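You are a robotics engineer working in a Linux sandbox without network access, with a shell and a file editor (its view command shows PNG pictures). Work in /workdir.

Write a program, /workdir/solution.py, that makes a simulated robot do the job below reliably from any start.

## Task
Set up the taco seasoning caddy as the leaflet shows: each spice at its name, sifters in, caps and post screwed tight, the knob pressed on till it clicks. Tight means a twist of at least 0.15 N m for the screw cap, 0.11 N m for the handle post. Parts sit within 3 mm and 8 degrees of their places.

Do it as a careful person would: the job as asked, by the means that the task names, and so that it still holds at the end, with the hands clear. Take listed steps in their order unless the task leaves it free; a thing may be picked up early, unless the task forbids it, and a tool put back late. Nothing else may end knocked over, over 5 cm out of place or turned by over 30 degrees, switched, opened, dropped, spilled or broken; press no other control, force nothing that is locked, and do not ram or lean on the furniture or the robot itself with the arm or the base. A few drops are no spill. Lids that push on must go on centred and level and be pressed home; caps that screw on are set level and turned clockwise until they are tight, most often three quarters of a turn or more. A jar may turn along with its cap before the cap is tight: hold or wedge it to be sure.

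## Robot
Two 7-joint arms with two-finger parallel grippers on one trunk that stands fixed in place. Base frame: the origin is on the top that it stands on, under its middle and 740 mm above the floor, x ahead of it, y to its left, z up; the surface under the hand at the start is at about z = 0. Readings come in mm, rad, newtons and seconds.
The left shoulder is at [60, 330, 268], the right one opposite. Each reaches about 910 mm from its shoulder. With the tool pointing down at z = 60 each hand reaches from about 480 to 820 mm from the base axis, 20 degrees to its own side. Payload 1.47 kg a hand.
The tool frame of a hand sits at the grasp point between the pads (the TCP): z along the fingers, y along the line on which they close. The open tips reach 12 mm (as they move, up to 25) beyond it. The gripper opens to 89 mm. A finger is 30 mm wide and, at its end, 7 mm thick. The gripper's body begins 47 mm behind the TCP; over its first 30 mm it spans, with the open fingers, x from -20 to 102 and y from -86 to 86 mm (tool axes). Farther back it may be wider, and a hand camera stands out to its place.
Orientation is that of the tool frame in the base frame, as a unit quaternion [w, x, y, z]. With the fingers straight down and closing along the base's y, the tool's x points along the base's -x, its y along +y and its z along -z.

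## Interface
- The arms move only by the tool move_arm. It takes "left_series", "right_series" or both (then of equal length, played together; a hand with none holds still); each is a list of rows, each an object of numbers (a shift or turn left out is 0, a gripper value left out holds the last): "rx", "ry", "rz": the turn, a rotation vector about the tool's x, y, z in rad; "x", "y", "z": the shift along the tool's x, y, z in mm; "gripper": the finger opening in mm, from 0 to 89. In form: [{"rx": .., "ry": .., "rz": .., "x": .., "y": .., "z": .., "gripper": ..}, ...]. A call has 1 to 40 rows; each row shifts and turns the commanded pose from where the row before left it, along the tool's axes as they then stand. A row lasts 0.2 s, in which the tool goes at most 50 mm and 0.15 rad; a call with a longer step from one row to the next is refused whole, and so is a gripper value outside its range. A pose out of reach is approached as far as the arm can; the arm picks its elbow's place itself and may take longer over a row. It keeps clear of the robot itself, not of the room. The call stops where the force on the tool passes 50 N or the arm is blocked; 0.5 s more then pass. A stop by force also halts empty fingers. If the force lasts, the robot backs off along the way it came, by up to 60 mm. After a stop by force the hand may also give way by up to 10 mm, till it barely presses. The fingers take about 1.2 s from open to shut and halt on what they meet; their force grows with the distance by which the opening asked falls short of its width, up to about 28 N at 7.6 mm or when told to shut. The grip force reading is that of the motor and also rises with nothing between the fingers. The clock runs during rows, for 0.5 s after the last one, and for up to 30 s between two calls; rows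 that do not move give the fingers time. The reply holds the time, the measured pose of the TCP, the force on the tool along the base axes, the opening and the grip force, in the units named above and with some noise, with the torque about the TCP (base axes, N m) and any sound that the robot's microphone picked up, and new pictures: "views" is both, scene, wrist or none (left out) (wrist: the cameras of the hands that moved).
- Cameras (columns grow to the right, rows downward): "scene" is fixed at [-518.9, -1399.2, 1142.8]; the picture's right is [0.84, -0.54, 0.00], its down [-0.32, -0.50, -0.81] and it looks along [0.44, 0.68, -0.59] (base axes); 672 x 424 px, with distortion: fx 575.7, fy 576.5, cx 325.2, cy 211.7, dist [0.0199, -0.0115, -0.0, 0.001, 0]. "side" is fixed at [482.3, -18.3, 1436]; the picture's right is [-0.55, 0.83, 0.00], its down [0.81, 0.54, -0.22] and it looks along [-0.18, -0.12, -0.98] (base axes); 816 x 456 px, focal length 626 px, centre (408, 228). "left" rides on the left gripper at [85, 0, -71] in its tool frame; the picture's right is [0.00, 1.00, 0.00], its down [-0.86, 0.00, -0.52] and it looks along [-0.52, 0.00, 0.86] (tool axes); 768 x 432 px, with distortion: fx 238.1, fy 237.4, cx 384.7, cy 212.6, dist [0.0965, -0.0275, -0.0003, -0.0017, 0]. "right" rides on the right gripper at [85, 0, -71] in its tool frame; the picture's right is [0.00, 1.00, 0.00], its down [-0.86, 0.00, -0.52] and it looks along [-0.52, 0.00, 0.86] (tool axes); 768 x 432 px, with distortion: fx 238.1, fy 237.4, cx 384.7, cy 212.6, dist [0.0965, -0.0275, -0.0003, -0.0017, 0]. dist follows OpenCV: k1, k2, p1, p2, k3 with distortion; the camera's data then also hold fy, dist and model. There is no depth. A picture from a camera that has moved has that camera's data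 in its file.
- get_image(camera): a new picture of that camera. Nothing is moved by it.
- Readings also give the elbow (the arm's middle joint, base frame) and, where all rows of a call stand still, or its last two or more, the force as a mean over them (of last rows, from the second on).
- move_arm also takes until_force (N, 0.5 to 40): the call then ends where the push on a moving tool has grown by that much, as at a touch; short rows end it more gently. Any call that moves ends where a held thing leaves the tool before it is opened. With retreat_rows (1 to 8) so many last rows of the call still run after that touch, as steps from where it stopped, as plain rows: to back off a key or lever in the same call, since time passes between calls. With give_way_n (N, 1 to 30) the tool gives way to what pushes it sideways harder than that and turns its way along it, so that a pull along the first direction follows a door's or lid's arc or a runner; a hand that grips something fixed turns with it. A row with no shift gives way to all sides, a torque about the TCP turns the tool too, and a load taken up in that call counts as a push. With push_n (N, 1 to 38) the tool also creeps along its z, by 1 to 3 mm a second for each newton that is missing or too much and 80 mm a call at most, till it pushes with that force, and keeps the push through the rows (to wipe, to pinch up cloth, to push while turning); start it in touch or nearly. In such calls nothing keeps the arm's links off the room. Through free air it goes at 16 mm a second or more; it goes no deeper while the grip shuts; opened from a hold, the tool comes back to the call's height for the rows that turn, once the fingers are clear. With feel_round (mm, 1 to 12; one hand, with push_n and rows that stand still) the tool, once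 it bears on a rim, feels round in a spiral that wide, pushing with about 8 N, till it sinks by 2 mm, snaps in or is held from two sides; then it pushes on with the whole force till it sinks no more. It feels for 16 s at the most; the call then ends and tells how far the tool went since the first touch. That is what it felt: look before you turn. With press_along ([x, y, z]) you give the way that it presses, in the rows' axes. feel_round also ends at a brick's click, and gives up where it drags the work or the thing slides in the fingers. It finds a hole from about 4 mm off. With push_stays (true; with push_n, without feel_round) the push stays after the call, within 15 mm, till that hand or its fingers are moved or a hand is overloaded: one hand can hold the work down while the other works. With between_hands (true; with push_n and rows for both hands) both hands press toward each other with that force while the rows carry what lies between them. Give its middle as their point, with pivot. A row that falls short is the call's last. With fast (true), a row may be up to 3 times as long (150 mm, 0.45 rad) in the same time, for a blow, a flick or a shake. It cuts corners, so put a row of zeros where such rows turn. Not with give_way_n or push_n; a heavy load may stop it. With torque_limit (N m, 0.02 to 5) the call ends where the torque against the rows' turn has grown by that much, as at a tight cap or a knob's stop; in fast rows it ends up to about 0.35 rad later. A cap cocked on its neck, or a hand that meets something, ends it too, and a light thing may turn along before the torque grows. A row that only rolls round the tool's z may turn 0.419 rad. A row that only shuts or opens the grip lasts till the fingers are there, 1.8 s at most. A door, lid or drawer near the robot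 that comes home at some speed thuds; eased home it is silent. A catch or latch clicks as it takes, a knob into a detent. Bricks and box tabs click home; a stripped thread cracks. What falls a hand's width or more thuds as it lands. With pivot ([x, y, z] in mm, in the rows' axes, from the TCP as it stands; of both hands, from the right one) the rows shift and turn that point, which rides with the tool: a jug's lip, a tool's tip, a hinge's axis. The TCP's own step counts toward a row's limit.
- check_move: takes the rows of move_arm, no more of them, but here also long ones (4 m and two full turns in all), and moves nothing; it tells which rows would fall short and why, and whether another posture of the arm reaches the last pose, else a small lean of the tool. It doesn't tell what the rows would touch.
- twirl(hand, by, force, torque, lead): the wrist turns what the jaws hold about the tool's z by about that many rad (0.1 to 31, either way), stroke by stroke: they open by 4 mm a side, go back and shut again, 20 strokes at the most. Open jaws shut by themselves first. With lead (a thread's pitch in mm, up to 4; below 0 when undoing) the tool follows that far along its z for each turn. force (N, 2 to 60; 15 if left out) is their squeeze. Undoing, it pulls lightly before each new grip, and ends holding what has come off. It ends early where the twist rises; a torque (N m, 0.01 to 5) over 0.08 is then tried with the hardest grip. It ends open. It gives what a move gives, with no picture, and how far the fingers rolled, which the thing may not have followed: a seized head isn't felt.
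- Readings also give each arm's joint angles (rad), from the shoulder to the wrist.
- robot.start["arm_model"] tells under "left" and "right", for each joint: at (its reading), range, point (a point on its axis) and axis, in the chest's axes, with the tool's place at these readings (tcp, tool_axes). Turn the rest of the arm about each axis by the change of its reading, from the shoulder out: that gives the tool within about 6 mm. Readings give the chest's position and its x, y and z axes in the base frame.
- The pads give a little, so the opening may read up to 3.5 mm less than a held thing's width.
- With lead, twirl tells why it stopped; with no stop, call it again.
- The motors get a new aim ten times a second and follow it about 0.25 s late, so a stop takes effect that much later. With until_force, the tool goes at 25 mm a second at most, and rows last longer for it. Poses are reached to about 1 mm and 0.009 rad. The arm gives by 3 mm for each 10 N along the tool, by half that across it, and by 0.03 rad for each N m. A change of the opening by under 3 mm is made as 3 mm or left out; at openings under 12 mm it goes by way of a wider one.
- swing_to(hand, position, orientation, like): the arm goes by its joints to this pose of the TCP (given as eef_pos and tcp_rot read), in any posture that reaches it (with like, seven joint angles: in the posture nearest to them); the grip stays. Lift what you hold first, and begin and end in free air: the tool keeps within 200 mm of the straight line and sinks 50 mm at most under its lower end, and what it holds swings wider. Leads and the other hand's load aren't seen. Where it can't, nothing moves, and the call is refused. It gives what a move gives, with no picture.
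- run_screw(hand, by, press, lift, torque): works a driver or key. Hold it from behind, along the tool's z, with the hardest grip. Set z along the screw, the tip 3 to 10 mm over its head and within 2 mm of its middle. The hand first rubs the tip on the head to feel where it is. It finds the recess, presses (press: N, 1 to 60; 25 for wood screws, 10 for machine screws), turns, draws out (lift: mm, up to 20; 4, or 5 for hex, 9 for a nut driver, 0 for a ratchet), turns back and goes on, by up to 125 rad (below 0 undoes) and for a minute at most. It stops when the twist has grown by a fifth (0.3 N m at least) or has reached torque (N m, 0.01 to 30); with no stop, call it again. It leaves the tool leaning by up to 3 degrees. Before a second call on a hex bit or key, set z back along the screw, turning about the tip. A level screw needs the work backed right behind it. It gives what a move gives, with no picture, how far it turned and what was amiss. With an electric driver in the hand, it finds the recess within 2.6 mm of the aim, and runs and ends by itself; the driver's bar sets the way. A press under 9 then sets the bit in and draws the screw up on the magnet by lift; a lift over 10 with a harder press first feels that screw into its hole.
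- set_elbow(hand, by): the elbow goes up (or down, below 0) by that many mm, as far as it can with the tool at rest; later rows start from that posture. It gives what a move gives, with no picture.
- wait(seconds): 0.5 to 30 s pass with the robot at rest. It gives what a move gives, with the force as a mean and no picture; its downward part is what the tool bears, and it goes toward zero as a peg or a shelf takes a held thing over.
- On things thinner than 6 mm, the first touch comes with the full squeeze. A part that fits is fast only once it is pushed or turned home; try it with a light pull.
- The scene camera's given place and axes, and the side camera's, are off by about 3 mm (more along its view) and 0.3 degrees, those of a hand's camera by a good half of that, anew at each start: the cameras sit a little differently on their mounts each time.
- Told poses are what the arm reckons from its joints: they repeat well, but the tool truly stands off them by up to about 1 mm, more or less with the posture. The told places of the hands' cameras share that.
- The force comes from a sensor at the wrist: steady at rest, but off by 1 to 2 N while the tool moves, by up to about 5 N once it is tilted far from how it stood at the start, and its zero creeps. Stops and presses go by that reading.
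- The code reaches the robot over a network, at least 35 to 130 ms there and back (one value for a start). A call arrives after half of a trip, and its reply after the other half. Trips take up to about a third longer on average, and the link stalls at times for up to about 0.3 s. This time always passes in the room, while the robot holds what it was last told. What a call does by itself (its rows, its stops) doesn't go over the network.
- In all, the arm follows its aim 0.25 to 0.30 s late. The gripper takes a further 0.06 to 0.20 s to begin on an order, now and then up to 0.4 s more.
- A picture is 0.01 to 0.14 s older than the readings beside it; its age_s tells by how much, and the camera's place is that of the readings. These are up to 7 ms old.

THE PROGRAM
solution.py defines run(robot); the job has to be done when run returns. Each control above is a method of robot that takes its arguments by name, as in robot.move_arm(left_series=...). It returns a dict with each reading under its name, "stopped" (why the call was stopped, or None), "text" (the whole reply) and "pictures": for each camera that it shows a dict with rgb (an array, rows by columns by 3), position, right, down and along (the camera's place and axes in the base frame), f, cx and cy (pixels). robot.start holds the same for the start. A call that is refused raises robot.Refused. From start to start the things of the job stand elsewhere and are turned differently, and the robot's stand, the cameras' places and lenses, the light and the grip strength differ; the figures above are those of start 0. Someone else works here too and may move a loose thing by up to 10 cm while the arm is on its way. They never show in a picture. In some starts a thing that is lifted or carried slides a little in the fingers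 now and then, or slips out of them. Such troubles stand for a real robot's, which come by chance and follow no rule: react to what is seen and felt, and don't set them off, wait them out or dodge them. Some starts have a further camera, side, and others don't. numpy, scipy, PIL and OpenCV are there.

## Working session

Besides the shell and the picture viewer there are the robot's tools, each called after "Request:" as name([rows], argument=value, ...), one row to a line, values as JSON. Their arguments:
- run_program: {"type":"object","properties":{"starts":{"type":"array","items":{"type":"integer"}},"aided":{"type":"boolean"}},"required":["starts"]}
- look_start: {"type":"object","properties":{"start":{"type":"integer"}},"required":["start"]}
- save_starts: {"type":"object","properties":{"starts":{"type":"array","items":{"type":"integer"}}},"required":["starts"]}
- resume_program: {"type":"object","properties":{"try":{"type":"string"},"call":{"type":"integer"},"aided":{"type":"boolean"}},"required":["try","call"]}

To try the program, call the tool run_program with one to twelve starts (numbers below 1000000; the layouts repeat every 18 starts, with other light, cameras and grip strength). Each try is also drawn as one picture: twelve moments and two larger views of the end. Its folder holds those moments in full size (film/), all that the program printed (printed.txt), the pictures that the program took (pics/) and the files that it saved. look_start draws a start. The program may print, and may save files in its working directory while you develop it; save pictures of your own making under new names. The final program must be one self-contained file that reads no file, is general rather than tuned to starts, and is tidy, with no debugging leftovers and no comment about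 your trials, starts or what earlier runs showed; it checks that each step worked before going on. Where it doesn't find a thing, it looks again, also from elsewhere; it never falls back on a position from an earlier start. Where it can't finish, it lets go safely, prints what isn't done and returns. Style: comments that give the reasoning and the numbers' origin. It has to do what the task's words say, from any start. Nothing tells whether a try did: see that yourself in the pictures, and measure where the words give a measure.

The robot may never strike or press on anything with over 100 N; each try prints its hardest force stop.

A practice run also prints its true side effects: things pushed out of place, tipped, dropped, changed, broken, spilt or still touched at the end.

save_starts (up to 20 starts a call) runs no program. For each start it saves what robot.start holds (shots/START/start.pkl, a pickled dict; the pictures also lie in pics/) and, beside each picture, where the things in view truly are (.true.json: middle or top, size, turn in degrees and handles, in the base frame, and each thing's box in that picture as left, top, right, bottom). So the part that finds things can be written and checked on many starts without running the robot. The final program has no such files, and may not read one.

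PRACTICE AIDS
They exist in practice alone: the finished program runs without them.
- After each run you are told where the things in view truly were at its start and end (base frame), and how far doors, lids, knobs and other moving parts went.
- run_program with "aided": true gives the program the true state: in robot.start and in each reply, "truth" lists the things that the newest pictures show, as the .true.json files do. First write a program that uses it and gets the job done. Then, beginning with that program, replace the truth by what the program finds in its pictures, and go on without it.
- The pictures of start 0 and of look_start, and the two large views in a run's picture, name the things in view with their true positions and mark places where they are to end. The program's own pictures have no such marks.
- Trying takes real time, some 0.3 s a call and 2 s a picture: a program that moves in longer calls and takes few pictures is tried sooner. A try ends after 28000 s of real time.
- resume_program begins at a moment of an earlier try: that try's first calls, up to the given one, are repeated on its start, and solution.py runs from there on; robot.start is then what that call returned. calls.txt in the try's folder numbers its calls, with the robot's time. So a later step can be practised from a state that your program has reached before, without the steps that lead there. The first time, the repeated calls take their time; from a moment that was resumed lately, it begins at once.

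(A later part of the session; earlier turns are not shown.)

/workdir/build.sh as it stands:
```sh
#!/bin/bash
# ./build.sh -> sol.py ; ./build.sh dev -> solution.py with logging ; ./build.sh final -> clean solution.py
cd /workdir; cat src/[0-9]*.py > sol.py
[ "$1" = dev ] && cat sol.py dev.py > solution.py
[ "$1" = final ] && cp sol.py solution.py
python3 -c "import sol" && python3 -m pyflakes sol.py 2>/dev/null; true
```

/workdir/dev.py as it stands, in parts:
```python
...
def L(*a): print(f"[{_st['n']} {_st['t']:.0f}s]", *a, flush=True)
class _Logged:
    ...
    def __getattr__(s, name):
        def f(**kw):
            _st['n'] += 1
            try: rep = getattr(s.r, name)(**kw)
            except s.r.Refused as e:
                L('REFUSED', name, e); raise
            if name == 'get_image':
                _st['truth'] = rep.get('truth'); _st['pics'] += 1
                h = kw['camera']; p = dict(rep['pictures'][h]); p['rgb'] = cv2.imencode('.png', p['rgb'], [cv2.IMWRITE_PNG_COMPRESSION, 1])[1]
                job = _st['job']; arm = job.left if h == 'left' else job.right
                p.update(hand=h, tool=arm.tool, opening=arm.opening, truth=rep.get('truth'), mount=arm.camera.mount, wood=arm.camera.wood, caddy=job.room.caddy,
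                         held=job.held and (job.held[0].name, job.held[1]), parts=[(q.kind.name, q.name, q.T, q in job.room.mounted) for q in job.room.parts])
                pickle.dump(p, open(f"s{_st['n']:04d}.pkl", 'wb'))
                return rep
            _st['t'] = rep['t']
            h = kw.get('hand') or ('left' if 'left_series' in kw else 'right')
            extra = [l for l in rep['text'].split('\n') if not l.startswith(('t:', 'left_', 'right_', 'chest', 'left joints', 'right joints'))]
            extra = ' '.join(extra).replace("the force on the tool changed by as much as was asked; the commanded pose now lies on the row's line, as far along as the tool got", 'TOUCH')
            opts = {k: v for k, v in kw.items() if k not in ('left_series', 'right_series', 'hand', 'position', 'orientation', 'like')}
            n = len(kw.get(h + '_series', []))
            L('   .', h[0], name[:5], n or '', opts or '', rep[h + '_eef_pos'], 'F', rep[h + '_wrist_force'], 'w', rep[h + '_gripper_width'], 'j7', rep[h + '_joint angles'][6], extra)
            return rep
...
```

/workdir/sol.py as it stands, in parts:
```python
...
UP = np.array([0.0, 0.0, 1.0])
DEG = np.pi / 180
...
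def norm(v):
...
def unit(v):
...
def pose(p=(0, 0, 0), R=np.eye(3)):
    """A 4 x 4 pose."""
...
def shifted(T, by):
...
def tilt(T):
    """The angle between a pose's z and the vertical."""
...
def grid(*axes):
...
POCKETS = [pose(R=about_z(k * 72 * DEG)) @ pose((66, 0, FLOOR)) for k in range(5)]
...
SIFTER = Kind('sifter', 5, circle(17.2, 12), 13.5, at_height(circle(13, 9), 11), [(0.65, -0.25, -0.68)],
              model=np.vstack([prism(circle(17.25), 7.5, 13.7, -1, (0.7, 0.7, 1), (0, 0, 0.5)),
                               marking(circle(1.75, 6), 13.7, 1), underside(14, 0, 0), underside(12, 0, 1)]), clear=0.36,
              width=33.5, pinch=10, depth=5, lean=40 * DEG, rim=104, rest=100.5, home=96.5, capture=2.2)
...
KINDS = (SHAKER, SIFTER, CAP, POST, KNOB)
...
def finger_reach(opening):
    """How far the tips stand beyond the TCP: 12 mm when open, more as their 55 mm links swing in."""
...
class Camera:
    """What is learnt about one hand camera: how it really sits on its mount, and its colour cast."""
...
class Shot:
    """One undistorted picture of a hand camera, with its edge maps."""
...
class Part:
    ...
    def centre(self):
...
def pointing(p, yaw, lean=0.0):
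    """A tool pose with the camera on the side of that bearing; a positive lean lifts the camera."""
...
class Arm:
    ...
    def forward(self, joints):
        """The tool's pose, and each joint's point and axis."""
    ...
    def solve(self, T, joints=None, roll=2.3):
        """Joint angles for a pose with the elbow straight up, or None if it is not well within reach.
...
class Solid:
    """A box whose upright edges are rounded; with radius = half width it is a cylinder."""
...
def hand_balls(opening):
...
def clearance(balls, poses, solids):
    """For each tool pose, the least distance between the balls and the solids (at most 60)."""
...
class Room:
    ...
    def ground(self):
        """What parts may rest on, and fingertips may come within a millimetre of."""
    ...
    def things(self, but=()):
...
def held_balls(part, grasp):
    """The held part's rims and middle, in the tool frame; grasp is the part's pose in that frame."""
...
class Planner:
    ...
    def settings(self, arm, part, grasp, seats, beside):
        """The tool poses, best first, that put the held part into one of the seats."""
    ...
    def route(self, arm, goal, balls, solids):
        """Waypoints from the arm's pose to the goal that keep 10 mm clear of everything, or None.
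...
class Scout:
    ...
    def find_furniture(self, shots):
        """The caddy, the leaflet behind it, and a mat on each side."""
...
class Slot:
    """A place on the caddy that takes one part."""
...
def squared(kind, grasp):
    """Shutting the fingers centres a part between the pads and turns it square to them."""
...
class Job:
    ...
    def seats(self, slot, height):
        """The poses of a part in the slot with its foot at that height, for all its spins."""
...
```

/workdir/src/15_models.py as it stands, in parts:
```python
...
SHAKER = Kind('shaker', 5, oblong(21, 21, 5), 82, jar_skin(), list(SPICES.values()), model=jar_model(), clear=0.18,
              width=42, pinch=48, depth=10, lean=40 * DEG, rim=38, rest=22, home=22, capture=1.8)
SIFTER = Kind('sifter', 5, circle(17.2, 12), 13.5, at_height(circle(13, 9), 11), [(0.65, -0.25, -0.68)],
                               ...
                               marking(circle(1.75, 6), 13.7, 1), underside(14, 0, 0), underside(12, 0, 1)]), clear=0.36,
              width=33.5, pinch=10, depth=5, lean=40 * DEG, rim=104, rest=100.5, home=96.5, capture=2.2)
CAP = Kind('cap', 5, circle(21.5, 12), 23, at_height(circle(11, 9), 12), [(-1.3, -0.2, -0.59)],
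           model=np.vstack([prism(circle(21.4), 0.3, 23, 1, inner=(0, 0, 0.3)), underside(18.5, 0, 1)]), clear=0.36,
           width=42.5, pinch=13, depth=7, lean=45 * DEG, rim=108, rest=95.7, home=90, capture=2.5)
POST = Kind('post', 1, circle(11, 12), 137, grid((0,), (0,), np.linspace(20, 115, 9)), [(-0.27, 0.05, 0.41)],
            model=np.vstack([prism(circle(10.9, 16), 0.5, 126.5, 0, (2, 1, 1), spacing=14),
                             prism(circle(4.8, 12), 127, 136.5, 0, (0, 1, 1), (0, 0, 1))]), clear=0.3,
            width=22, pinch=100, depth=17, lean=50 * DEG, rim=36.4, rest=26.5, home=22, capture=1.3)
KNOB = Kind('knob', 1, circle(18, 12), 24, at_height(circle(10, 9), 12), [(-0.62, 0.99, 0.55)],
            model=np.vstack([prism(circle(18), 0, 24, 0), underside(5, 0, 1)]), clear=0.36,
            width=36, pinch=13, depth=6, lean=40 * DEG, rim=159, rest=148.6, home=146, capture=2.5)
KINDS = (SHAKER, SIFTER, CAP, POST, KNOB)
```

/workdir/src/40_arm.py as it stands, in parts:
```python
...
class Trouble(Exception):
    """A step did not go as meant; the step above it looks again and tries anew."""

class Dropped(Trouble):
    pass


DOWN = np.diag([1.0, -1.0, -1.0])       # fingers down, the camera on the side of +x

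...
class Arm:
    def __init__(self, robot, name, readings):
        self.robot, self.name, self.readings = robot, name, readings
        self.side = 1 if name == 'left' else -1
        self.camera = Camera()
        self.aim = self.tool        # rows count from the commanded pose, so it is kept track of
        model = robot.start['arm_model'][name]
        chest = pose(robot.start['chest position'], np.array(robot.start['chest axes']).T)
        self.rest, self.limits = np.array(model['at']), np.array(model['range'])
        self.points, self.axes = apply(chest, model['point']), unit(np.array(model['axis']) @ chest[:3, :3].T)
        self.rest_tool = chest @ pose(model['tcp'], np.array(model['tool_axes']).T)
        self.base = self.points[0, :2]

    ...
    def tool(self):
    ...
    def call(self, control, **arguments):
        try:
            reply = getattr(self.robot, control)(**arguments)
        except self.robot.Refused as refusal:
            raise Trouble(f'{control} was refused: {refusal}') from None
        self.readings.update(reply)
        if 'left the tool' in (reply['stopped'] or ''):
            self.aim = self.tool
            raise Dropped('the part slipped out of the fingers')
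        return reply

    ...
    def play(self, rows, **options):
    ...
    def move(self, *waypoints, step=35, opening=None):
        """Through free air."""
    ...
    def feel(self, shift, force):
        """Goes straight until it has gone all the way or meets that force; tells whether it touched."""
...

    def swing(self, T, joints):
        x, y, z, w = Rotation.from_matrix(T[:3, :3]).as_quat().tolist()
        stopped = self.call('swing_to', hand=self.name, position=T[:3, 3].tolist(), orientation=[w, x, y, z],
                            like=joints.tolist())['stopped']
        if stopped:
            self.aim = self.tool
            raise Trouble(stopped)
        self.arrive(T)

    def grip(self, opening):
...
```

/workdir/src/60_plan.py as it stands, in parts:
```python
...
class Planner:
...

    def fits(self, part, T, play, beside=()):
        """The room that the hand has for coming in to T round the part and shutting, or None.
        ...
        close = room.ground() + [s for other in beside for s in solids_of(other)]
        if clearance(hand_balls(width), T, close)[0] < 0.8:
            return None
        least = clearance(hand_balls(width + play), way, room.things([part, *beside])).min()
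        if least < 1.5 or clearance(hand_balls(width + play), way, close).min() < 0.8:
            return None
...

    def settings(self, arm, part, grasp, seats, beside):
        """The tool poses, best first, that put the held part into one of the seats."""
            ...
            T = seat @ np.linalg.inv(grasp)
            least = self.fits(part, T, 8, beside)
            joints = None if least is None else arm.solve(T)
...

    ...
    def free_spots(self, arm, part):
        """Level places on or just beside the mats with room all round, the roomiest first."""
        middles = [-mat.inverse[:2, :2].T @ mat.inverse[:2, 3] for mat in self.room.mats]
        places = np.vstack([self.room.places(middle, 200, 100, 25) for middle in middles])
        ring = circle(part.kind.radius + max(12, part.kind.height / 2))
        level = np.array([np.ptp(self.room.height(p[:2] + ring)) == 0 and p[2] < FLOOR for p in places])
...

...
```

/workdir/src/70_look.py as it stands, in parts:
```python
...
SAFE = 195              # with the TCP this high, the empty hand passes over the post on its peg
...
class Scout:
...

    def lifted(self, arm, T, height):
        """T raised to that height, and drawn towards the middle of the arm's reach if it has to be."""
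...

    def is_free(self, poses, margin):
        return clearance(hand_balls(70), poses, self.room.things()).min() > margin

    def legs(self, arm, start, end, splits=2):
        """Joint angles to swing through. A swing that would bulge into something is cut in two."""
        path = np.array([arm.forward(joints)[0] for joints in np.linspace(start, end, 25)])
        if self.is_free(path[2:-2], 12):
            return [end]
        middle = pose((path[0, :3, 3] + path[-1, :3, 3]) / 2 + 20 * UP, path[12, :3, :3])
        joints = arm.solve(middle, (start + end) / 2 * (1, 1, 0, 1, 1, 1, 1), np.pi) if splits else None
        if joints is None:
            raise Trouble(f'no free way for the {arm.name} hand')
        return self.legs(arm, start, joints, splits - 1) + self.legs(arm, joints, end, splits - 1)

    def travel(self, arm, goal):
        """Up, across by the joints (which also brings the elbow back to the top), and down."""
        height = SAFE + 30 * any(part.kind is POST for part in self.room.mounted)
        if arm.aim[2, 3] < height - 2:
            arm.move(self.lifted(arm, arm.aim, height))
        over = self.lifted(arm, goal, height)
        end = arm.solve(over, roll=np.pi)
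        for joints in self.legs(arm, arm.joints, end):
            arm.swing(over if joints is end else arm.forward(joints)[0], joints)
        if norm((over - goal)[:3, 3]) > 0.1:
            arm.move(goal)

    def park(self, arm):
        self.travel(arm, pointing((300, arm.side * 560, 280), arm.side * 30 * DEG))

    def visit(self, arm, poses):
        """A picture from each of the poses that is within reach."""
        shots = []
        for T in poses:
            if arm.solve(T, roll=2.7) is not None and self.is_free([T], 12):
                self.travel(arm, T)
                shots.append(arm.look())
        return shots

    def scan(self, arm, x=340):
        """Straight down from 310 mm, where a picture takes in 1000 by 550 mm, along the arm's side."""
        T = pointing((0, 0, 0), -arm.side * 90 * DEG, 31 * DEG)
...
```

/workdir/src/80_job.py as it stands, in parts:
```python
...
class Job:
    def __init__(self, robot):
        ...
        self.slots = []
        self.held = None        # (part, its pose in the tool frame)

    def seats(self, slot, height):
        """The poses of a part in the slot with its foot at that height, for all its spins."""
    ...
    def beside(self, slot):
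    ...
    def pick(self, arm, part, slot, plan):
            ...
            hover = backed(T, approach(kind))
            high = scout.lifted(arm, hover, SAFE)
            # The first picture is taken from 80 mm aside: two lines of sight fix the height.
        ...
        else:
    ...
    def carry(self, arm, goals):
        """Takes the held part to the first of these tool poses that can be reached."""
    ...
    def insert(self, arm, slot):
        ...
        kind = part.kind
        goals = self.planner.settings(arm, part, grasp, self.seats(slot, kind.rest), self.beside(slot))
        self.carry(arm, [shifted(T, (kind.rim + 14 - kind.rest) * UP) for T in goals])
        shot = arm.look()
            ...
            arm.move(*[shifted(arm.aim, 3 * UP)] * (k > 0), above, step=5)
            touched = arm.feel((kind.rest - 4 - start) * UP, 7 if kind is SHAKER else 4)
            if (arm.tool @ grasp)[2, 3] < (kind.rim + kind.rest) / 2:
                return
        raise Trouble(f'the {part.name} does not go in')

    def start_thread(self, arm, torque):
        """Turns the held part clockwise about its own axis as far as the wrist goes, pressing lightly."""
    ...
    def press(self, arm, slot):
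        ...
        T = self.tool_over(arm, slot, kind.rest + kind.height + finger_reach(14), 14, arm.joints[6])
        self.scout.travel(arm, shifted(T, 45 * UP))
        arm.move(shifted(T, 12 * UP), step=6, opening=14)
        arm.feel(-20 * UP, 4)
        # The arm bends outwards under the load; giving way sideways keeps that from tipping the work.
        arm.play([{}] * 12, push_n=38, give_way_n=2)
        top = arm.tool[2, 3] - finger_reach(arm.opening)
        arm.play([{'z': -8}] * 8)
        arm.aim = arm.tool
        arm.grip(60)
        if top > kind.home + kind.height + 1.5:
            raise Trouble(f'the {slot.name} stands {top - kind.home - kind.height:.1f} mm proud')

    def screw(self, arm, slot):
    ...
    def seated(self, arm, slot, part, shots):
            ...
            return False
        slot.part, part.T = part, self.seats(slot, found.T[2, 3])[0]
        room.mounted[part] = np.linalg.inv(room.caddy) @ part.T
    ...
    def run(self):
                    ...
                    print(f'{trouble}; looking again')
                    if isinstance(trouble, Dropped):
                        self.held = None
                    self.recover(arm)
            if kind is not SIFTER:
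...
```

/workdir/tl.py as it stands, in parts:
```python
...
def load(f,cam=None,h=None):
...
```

```bash
cd /workdir; grep -v '    \. ' runs/014_start4/log.txt | awk -F'[][ ]' '$2>=455 && $2<=502'  | cut -c1-200;  awk -F'[][ ]' '$2>=466 && $2<=500' runs/014_start4/log.txt | grep until | cut -c1-100; echo; grep -v '    \. ' runs/014_start4/log.txt | awk -F'[][ ]' '$2>=555 && $2<=632'  | cut -c1-200; awk -F'[][ ]' '$2>=597 && $2<=632' runs/014_start4/log.txt | grep until | cut -c1-100 | head -8; echo;  awk -F'[][ ]' '$2>=670 && $2<=705' runs/014_start6/log.txt | grep until | cut -c1-100 | head -8;  awk -F'[][ ]' '$2>=745 && $2<=770' runs/014_start6/log.txt | grep until | cut -c1-100 | head -8
```

```text
[459 790s] refit cap [ 371.8 -293.    16. ] tilt 11.9 q 0.60 last 0.59 err [-0.2  0.  -0. ] screw tilt 12 
[462 794s] refit cap [ 371.9 -293.1   16.1] tilt 12.4 q 0.54 last 0.43 err [-0.1 -0.1  0.1] screw tilt 12 
[463 796s] take_hold cap foot [ 0.4  0.  29.7] lean -1.7 
[466 805s] check_slide foot [ 0.4 -0.  29.7] q 0.42 err [-0.1  0.2  0.1] screw tilt 1 
[466 805s] follow_caddy True [343.91, 99.59] 35.88 q 0.56 
[500 844s] TROUBLE in insert the cap does not go in
[468 808s]    . r move_ 6 {'until_force': 4} [324.8, 163.4, 133.7] F [-0.2, 0.6, -0.1] w 42.1 j7 1.3
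[470 811s]    . r move_ 5 {'until_force': 4} [327.4, 162.7, 133.9] F [-0.2, 0.8, -0.2] w 42.1 j7 1.3
[472 813s]    . r move_ 5 {'until_force': 4} [326.3, 164.7, 139.0] F [0.2, 0.9, -0.8] w 42.1 j7 1.30
[474 816s]    . r move_ 5 {'until_force': 4} [323.2, 165.2, 139.9] F [0.3, 0.6, 0.0] w 42.1 j7 1.306
[476 818s]    . r move_ 5 {'until_force': 4} [322.7, 162.9, 139.9] F [0.3, 0.6, -0.1] w 42.1 j7 1.30
[478 820s]    . r move_ 5 {'until_force': 4} [323.4, 160.4, 139.9] F [0.1, 0.6, 0.0] w 42.1 j7 1.297
[480 822s]    . r move_ 5 {'until_force': 4} [325.6, 161.1, 139.4] F [0.0, 0.8, -0.6] w 42.1 j7 1.29
[482 824s]    . r move_ 5 {'until_force': 4} [329.0, 163.0, 139.8] F [-0.2, 0.5, -0.5] w 42.1 j7 1.2
[484 827s]    . r move_ 5 {'until_force': 4} [327.9, 165.9, 139.8] F [-0.1, 0.8, -0.2] w 42.1 j7 1.2
[486 829s]    . r move_ 5 {'until_force': 4} [326.0, 166.5, 139.9] F [0.1, 0.8, -0.3] w 42.1 j7 1.29
[488 831s]    . r move_ 5 {'until_force': 4} [323.0, 167.8, 139.9] F [0.2, 0.8, -0.6] w 42.1 j7 1.29
[490 833s]    . r move_ 5 {'until_force': 4} [321.4, 165.6, 139.9] F [0.0, 0.5, -0.3] w 42.1 j7 1.29
[492 836s]    . r move_ 5 {'until_force': 4} [320.4, 162.5, 139.7] F [0.3, 0.7, -0.3] w 42.1 j7 1.29
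[494 838s]    . r move_ 5 {'until_force': 4} [320.8, 160.3, 139.7] F [-0.2, 0.8, -0.5] w 42.1 j7 1.2
[496 840s]    . r move_ 5 {'until_force': 4} [322.9, 158.8, 139.7] F [0.2, 0.9, -0.5] w 42.1 j7 1.28
[498 842s]    . r move_ 5 {'until_force': 4} [326.3, 158.0, 139.6] F [-0.1, 1.0, -0.4] w 42.1 j7 1.2
[500 844s]    . r move_ 5 {'until_force': 4} [328.3, 159.8, 139.7] F [0.3, 0.9, -0.5] w 42.1 j7 1.27

[556 958s] choose == post: post [439.1 440.5  74.6] at [439.2 440.7 114.1] yaw -75 slant 0 play 14 rest None 
[560 962s] refit post [439.6 440.2  74.7] tilt 0.0 q 0.55 last 0.51 err [-0.4  0.2 -1.3] handle tilt 0 
[563 967s] refit post [439.7 440.2  74.8] tilt 0.0 q 0.56 last 0.51 err [-0.3  0.2 -1.2] handle tilt 0 
[564 968s] take_hold post foot [  0.5   0.  108.3] lean -0.1 
[567 976s] check_slide foot [  0.5   0.  108.3] q 0.19 err [ 0.9  0.2 -0.4] handle tilt 0 
[567 976s] follow_caddy True [345.03, 99.53] 36.16 q 0.57 
[569 979s] insert foot at [ 0.4  0.7 25.4] 
[576 993s] follow_caddy True [344.94, 99.79] 36.17 q 0.53 
[576 993s]   seat fit post [-1.  -0.  24.6] r 1.0 tilt 0.8 q 0.41 rating 7.0 err [-0.  -0.4 -0.9] handle tilt 0
[576 993s] seated True err [-0.1 -0.2 -0.9] handle tilt 0 
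[581 1004s] take_hold post foot [  0.1  -0.  108.5] lean 0.1 
[585 1060s] choose == knob: knob [ 468.3 -341.3   14.6] at [ 465.2 -343.9   33.4] yaw -35 slant 12 play 14 rest None 
[590 1065s] refit knob [ 468.1 -340.9   10.8] tilt 0.0 q 0.71 last 0.66  
[593 1069s] refit knob [ 467.9 -341.1   11.2] tilt 0.0 q 0.71 last 0.65  
[594 1071s] take_hold knob foot [ 0.2  0.  30.6] lean 0.1 
[597 1079s] check_slide foot [ 0.2  0.  30.6] q 0.60  
[597 1079s] follow_caddy True [344.44, 99.99] 35.83 q 0.55 
[631 1119s] TROUBLE in insert the knob does not go in
[599 1082s]    . r move_ 5 {'until_force': 4} [344.4, 100.5, 186.4] F [-0.4, 0.4, -1.5] w 35.9 j7 1.
[601 1084s]    . r move_ 4 {'until_force': 4} [347.2, 101.2, 189.0] F [0.2, 0.4, -0.6] w 35.9 j7 1.4
[603 1087s]    . r move_ 4 {'until_force': 4} [345.3, 102.8, 188.8] F [0.0, 0.1, -0.9] w 35.9 j7 1.4
[605 1089s]    . r move_ 4 {'until_force': 4} [343.6, 102.5, 188.2] F [0.2, 0.2, -1.0] w 35.9 j7 1.5
[607 1091s]    . r move_ 4 {'until_force': 4} [341.9, 100.2, 187.5] F [1.1, 0.6, -0.7] w 35.9 j7 1.4
[609 1094s]    . r move_ 4 {'until_force': 4} [343.2, 98.9, 187.1] F [0.7, 1.3, -0.4] w 35.9 j7 1.49
[611 1096s]    . r move_ 4 {'until_force': 4} [345.8, 98.2, 188.4] F [0.1, 0.6, -0.9] w 35.9 j7 1.48
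[613 1098s]    . r move_ 4 {'until_force': 4} [349.3, 101.4, 188.9] F [0.1, 0.4, -0.6] w 35.9 j7 1.4

[672 1188s]    . r move_ 5 {'until_force': 4} [346.0, -0.9, 188.6] F [-0.2, 1.5, -0.3] w 35.6 j7 1.2
[674 1190s]    . r move_ 4 {'until_force': 4} [348.3, -0.8, 190.6] F [-0.2, 0.7, -0.1] w 35.6 j7 1.2
[676 1193s]    . r move_ 4 {'until_force': 4} [346.6, 0.9, 189.0] F [-0.8, 0.4, -0.2] w 35.6 j7 1.22
[678 1195s]    . r move_ 4 {'until_force': 4} [345.1, 1.5, 188.4] F [-0.6, 0.4, -0.3] w 35.6 j7 1.23
[680 1197s]    . r move_ 4 {'until_force': 4} [343.9, -0.7, 188.2] F [0.3, 1.0, -0.8] w 35.6 j7 1.22
[682 1200s]    . r move_ 4 {'until_force': 4} [344.4, -2.3, 188.7] F [-0.3, 2.3, 0.6] w 35.6 j7 1.21
[684 1202s]    . r move_ 4 {'until_force': 4} [347.6, -4.0, 189.9] F [-0.3, 0.8, -0.7] w 35.6 j7 1.2
[686 1204s]    . r move_ 4 {'until_force': 4} [350.3, -1.0, 189.8] F [-0.6, 0.5, -0.3] w 35.6 j7 1.2
[746 1277s]    . r move_ 10 {'until_force': 5} [424.7, -241.8, 37.7] F [-0.4, 0.8, -0.6] w 49.6 j7 1
[753 1287s]    . r move_ 5 {'until_force': 4} [345.8, 0.6, 189.2] F [-0.5, 1.0, -0.4] w 36.0 j7 1.61
[755 1289s]    . r move_ 4 {'until_force': 4} [348.1, -0.2, 190.2] F [-0.4, 0.4, -0.1] w 36.0 j7 1.6
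[757 1291s]    . r move_ 4 {'until_force': 4} [346.2, 2.5, 189.6] F [-0.7, 0.4, 0.3] w 36.0 j7 1.614
[759 1294s]    . r move_ 4 {'until_force': 4} [344.1, 2.6, 187.9] F [-0.5, 0.4, 0.1] w 36.0 j7 1.618
[761 1296s]    . r move_ 4 {'until_force': 4} [343.1, 0.3, 187.7] F [-0.3, 1.0, -0.7] w 36.0 j7 1.61
[763 1298s]    . r move_ 4 {'until_force': 4} [343.8, -2.2, 189.9] F [-0.2, 0.6, -0.7] w 36.0 j7 1.6
[765 1300s]    . r move_ 4 {'until_force': 4} [347.0, -1.6, 189.7] F [-0.6, -0.2, 0.2] w 36.0 j7 1.6
```

```bash
cd /workdir
cat > tj.py <<'EOF'
# rebuild a Job offline from a dev run's shot file
from tl import *
import types, os, re
def rawshot(f):
    p=pickle.load(open(f,'rb')); p['rgb']=cv2.imdecode(p['rgb'],cv2.IMREAD_COLOR); return p
def shot(f,cam=None):
    p=rawshot(f)
    if cam is None: cam=Camera(); cam.mount=p['mount']; cam.wood=p['wood']
    s=Shot(p,cam,p['tool'],p['opening']); s.p=p; s.truth=p['truth']; s.name=f; return s
def set_tool(job,h,T,q=None,opening=None):
    arm=job.left if h=='left' else job.right; x,y,z,w=Rotation.from_matrix(T[:3,:3]).as_quat()
    arm.readings[h+'_eef_pos']=T[:3,3]; arm.readings[h+'_tcp_rot']=[w,x,y,z]; arm.aim=T
    arm.readings[h+'_joint angles']=arm.solve(T,roll=3.1) if q is None else q
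    if opening is not None: arm.readings[h+'_gripper_width']=opening
    return arm
def job_at(run,n):
    st=pickle.load(open('shots/0/start.pkl','rb')); job=Job(types.SimpleNamespace(start=st,Refused=Exception))
    fs=sorted(glob.glob(run+'/s[0-9]*.pkl')); f=[x for x in fs if int(x[-8:-4])<=n][-1]; p=rawshot(f)
    if 'solids' in p:
        def mk(d):
            s=Solid.__new__(Solid); s.__dict__.update(d); return s
        job.room.fixed,job.room.mats=[[mk(d) for d in l] for l in p['solids']]; job.room.leaflet=p['leaflet']
    else: job.scout.find_furniture([shot(x) for x in fs[:10]])
    job.room.caddy=p['caddy']
    for k,name,T,m in p['parts']:
        part=Part({q.name:q for q in KINDS}[k],T); part.name=name; job.room.parts.append(part)
        if m: job.room.mounted[part]=np.linalg.inv(p['caddy'])@T
    set_tool(job,p['hand'],p['tool'],p.get('joints'),p['opening'])
    return job,p
EOF
python3 - <<'EOF'
s=open('/workdir/dev.py').read()
s=s.replace("p.update(hand=h,","p.update(solids=[[q.__dict__ for q in l] for l in (job.room.fixed, job.room.mats)], leaflet=job.room.leaflet, joints=arm.joints, hand=h,")
open('/workdir/dev.py','w').write(s)
EOF
cat > t9.py <<'EOF'
from tj import *
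job,p=job_at('runs/014_start1',199); arm=job.right; room=job.room; pl=job.planner
part=min(room.parts,key=lambda q:norm(q.centre-(287,-325,13))); grasp=squared(SIFTER,np.linalg.inv(arm.tool)@part.T)
set_tool(job,'right',shifted(arm.tool,25*UP))
k=min(range(5),key=lambda k:norm((room.caddy@POCKETS[k])[:2,3]-(399,-39))); slot=Slot(SIFTER,'x',POCKETS[k])
jar=[q for q in room.parts if q.name=='PAPRIKA']
goals=pl.settings(arm,part,grasp,job.seats(slot,SIFTER.rest),jar); print(len(goals),jar[0].T[:3,3])
balls=np.vstack([hand_balls(34),held_balls(part,grasp)])
print(arm.joints,arm.solve(arm.tool,arm.joints*(1,1,0,1,1,1,1),roll=3))
for g in goals[:3]:
    g=shifted(g,17.5*UP); print(g[:3,3],arm.solve(g),pl.route(arm,g,balls,room.things([part])+room.ground()) is not None)
print([(q.name,q.centre.round().tolist(),round(tilt(q.T)/DEG)) for q in room.parts])
print(room.leaflet[:3,3])
job,p=job_at('runs/014_start6',620); arm=set_tool(job,'right',pointing((300,-560,280),-30*DEG)); print(job.room.leaflet[:3,3])
g=pointing((450,-440,225),53*DEG,0); end=arm.solve(g)
path=np.array([arm.forward(j)[0] for j in np.linspace(arm.joints,end,9)])
for s in job.room.things(): 
    c=clearance(hand_balls(70),path,[s])
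    if c.min()<30: print(s.half,c.round())
EOF
python3 t9.py
```

```text
19 [399.37919964 -38.48513885  22.71731484]
[-0.00737441 -0.46255665  0.          3.01214502  0.06200508  0.66968318  0.46738466] [-0.00737441 -0.46255665  0.          3.01214502  0.06200508  0.66968318  0.46738466]
[400.85788677 -39.55378343 147.59967295] [0.67152413 0.04660946 0.         2.22785364 0.10607123 0.89303611 1.2301258 ] True
[401.0840873  -39.13465786 147.59967295] [0.67498436 0.06125307 0.         2.20537699 0.09289248 0.92056702 0.981461  ] True
[400.53091615 -39.90008264 147.59967295] [0.67078144 0.03098279 0.         2.25190612 0.11296762 0.86285369 1.48511913] True
[('OREGANO', [325.0, 63.0, 63.0], 0), ('GARLIC', [399.0, 39.0, 64.0], 0), ('PAPRIKA', [399.0, -38.0, 64.0], 0), ('CUMIN', [326.0, -63.0, 63.0], 0), ('CHILLI', [280.0, 0.0, 63.0], 0), ('post', [441.0, 341.0, 75.0], 0), ('sifter', [280.0, 0.0, 103.0], 0), ('sifter', [287.0, -325.0, 13.0], 0), ('sifter', [317.0, -189.0, 14.0], 1), ('sifter', [227.0, -185.0, 13.0], 1), ('sifter', [173.0, -167.0, 6.0], 1), ('cap', [448.0, -264.0, 18.0], 0), ('cap', [383.0, -264.0, 18.0], 1), ('cap', [383.0, -339.0, 18.0], 2), ('cap', [383.0, -189.0, 19.0], 1), ('cap', [481.0, -178.0, 20.0], 0), ('knob', [476.0, -366.0, 22.0], 7)]
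[531.37336591   1.08070108   0.        ]
[535.76524361  -5.86038159   0.        ]
```

```bash
cd /workdir; python3 - <<'EOF'
def sub(f,a,b,n=1):
    s=open(f).read(); assert s.count(a)>=1,(f,a); open(f,'w').write(s.replace(a,b) if n==0 else s.replace(a,b,n))
A='src/40_arm.py'; P='src/60_plan.py'; K='src/70_look.py'; J='src/80_job.py'
sub(A,"""        self.aim = self.tool        # rows count""","""        self.held = None            # (part, its pose in the tool frame)
        self.heard = ''             # the replies' texts, kept for the sounds in them
        self.aim = self.tool        # rows count""")
sub(A,"""        if 'left the tool' in (reply['stopped'] or ''):
            self.aim = self.tool
            raise Dropped('the part slipped out of the fingers')
""","""        self.heard += reply['text']
        if self.held and 'left the tool' in (reply['stopped'] or ''):
            self.aim, name, self.held = self.tool, self.held[0].name, None
            raise Trouble(f'the {name} slipped out of the fingers')
""")
sub(A,"""class Dropped(Trouble):
    pass


""","")
sub(A,"""    def swing(self""","""    def push(self, force, rows, **options):
        \"\"\"Presses along the fingers, then eases off. The arm bends under a load and its commanded pose
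        runs on by a good 0.5 mm for each newton; easing off on the spot brings the two together again.\"\"\"
        self.play([{}] * rows, push_n=force, **options)
        pressed = self.tool
        self.play([{}] * (4 + int(force / 6)), push_n=2, give_way_n=1)
        self.aim = self.tool
        return pressed

    def swing(self""")
# planner
sub(P,"def fits(self, part, T, play, beside=()):","def fits(self, part, T, play, beside=(), gap=0.8):")
sub(P,"if clearance(hand_balls(width), T, close)[0] < 0.8:","if clearance(hand_balls(width), T, close)[0] < gap:")
sub(P,"if least < 1.5 or clearance(hand_balls(width + play), way, close).min() < 0.8:","if least < gap + 0.7 or clearance(hand_balls(width + play), way, close).min() < gap:")
sub(P,"def settings(self, arm, part, grasp, seats, beside):","def settings(self, arm, part, grasp, seats, beside, gap=0.8):")
sub(P,"least = self.fits(part, T, 8, beside)","least = self.fits(part, T, 8, beside, gap)")
sub(P,"""        middles = [-mat.inverse[:2, :2].T @ mat.inverse[:2, 3] for mat in self.room.mats]
        places = np.vstack([self.room.places(middle, 200, 100, 25) for middle in middles])
""","""        places = self.room.places(self.room.caddy[:2, 3] + (0, arm.side * 270), 200, 125, 25)
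""")
sub(P,"Level places on or just beside the mats with","Level places on or just beside the arm's mat with")
s=open(K).read()
a=s.index("    def lifted("); b=s.index("    def visit(")
s=s[:a]+'''    def is_free(self, poses, margin):
        return clearance(hand_balls(70), poses, self.room.things()).min() > margin

    def lifted(self, arm, T):
        """T at a height to travel at, and drawn towards the middle of the arm's reach if it has to be."""
        middle = arm.base + 380 * unit(T[:2, 3] - arm.base)
        for share, height in grid(np.linspace(0, 1, 9), (SAFE, SAFE + 35)):
            high = shifted(T, np.r_[share * (middle - T[:2, 3]), max(0, height - T[2, 3])])
            if self.is_free([high], 14) and arm.solve(high, roll=np.pi) is not None:
                return high
        raise Trouble(f'the {arm.name} hand cannot get above {T[:2, 3].round()}')

    def legs(self, arm, start, end, splits=2):
        """Joint angles to swing through, or None. A swing that would bulge into something is cut in two."""
        path = np.array([arm.forward(joints)[0] for joints in np.linspace(start, end, 25)])
        if path[:, 2, 3].min() > SAFE - 25 and self.is_free(path[1:-1], 10):
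            return [end]
        for rise in (0, 40) if splits else ():
            middle = pose((path[0, :3, 3] + path[-1, :3, 3]) / 2 + rise * UP, path[12, :3, :3])
            joints = arm.solve(middle, (start + end) / 2 * (1, 1, 0, 1, 1, 1, 1), np.pi)
            if joints is not None and self.is_free([middle], 14):
                halves = [self.legs(arm, a, b, splits - 1) for a, b in ((start, joints), (joints, end))]
                if all(halves):
                    return halves[0] + halves[1]
        return None

    def travel(self, arm, goal):
        """Goes by the joints, which also brings the elbow back to the top; up and over if need be."""
        over = goal
        legs = self.legs(arm, arm.joints, arm.solve(goal, roll=np.pi), 0)
        if not legs:
            up, over = self.lifted(arm, arm.aim), self.lifted(arm, goal)
            if not np.allclose(up, arm.aim):
                arm.move(up)
            legs = self.legs(arm, arm.joints, arm.solve(over, roll=np.pi))
        if not legs:
            raise Trouble(f'there is no free way for the {arm.name} hand')
        for joints in legs:
            arm.swing(over if joints is legs[-1] else arm.forward(joints)[0], joints)
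        if not np.allclose(over, goal):
            arm.move(goal)

    def park(self, arm):
        self.travel(arm, pointing((300, arm.side * 580, 240), arm.side * 30 * DEG))

'''+s[b:]
open(K,'w').write(s)
s=open(J).read()
s=s.replace("        self.held = None        # (part, its pose in the tool frame)\n","")
s=s.replace("""                    if isinstance(trouble, Dropped):
                        self.held = None
""","")
s=s.replace("self.held","arm.held").replace("scout.lifted(arm, hover, SAFE)","scout.lifted(arm, hover)")
s=s.replace("""self.seats(slot, kind.rest), self.beside(slot))
        self.carry(""","""self.seats(slot, kind.rest), self.beside(slot), -2)
        self.carry(""")
s=s.replace("""            touched = arm.feel((kind.rest - 4 - start) * UP, 7 if kind is SHAKER else 4)
            if (arm.tool @ grasp)[2, 3] < (kind.rim + kind.rest) / 2:
                return
""","""            arm.feel((kind.rest - 4 - start) * UP, 7 if kind in (SHAKER, POST) else 4)
            if (arm.tool @ grasp)[2, 3] > kind.rest + kind.slack:
                self.coax(arm, kind)
            if (arm.tool @ grasp)[2, 3] < kind.rest + kind.slack:
                return
""")
s=s.replace("""    def start_thread(""","""    def coax(self, arm, kind):
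        arm.push(8, 3, feel_round=3)

    def start_thread(""")
s=s.replace("""        self.scout.travel(arm, shifted(T, 45 * UP))
        arm.move(shifted(T, 12 * UP), step=6, opening=14)
""","""        self.scout.travel(arm, shifted(T, 45 * UP))
        arm.move(shifted(T, 12 * UP), step=6, opening=14)
""")
s=s.replace("""        arm.play([{}] * 12, push_n=38, give_way_n=2)
        top = arm.tool[2, 3] - finger_reach(arm.opening)
        arm.play([{'z': -8}] * 8)
        arm.aim = arm.tool
        arm.grip(60)
        if top > kind.home + kind.height + 1.5:
            raise Trouble(f'the {slot.name} stands {top - kind.home - kind.height:.1f} mm proud')
""","""        proud = arm.push(38, 12, give_way_n=2)[2, 3] - finger_reach(14) - kind.home - kind.height
        arm.move(shifted(arm.aim, 45 * UP), step=8, opening=60)
        if 'snap' not in arm.heard if kind is KNOB else proud > 1.5:
            raise Trouble(f'the {slot.name} has not gone home')
""")
s=s.replace("""        slot.part, part.T = part, self.seats(slot, found.T[2, 3])[0]""","""        slot.part, part.T = part, self.seats(slot, kind.home if kind is SHAKER else found.T[2, 3])[0]""")
open(J,'w').write(s)
M='src/15_models.py'
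sub(M,"home=22, capture=1.8","home=22, slack=3, capture=1.8")
sub(M,"home=96.5, capture=2.2","home=96.5, slack=2, capture=2.2")
sub(M,"home=90, capture=2.5","home=90, slack=3, capture=2.5")
sub(M,"rest=26.5, home=22, capture=1.3","rest=26, home=22, slack=3, capture=1.3")
sub(M,"rest=148.6, home=146, capture=2.5","rest=148.2, home=147, slack=3, capture=2.5")
s=open('dev.py').read()
s=s.replace("job.held and (job.held[0].name, job.held[1])","arm.held and (arm.held[0].name, arm.held[1])").replace("s.held","arm.held")
s+='''
if os.path.exists('/workdir/devexp.py'): exec(open('/workdir/devexp.py').read())
'''
open('dev.py','w').write(s)
EOF
cat > devexp.py <<'EOF'
_start=int(os.getcwd().split('start')[-1]) if 'start' in os.getcwd() else 0
_rng=np.random.default_rng(_start)
_old_survey=Job.survey
def _survey(self):
    _old_survey(self); self.slots=[s for s in self.slots if s.kind in (POST,KNOB) or 'CHILLI' in s.name or 'PAPRIKA' in s.name]
Job.survey=_survey
_off=(1.5,2.5)[_start//2%2]; _variant=_start%2
_old_seats=Job.seats
def _seats(self,slot,height):
    r=_old_seats(self,slot,height)
    if sys._getframe(1).f_code.co_name=='insert':
        a=_rng.uniform(0,6.28); r=[shifted(T,(_off*np.cos(a),_off*np.sin(a),0)) for T in r]
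    return r
Job.seats=_seats
def _coax(self,arm,kind):
    g=arm.held[1]; a=(arm.tool@g)[:3,3]
    if _variant: arm.push(10,8,give_way_n=1)
    else: arm.push(8,3,feel_round=3)
    b=(arm.tool@g)[:3,3]
    L('COAX',kind.name,'v',_variant,'off',_off,'from',round(a[2]-kind.rest,1),'to',round(b[2]-kind.rest,1),'moved',(b-a)[:2])
Job.coax=_coax
EOF
./build.sh dev; python3 -c "import solution"; grep -n "Dropped\|self.held" src/*
```

```text
src/40_arm.py:25:        self.held = None            # (part, its pose in the tool frame)
src/40_arm.py:91:        if self.held and 'left the tool' in (reply['stopped'] or ''):
src/40_arm.py:92:            self.aim, name, self.held = self.tool, self.held[0].name, None
```

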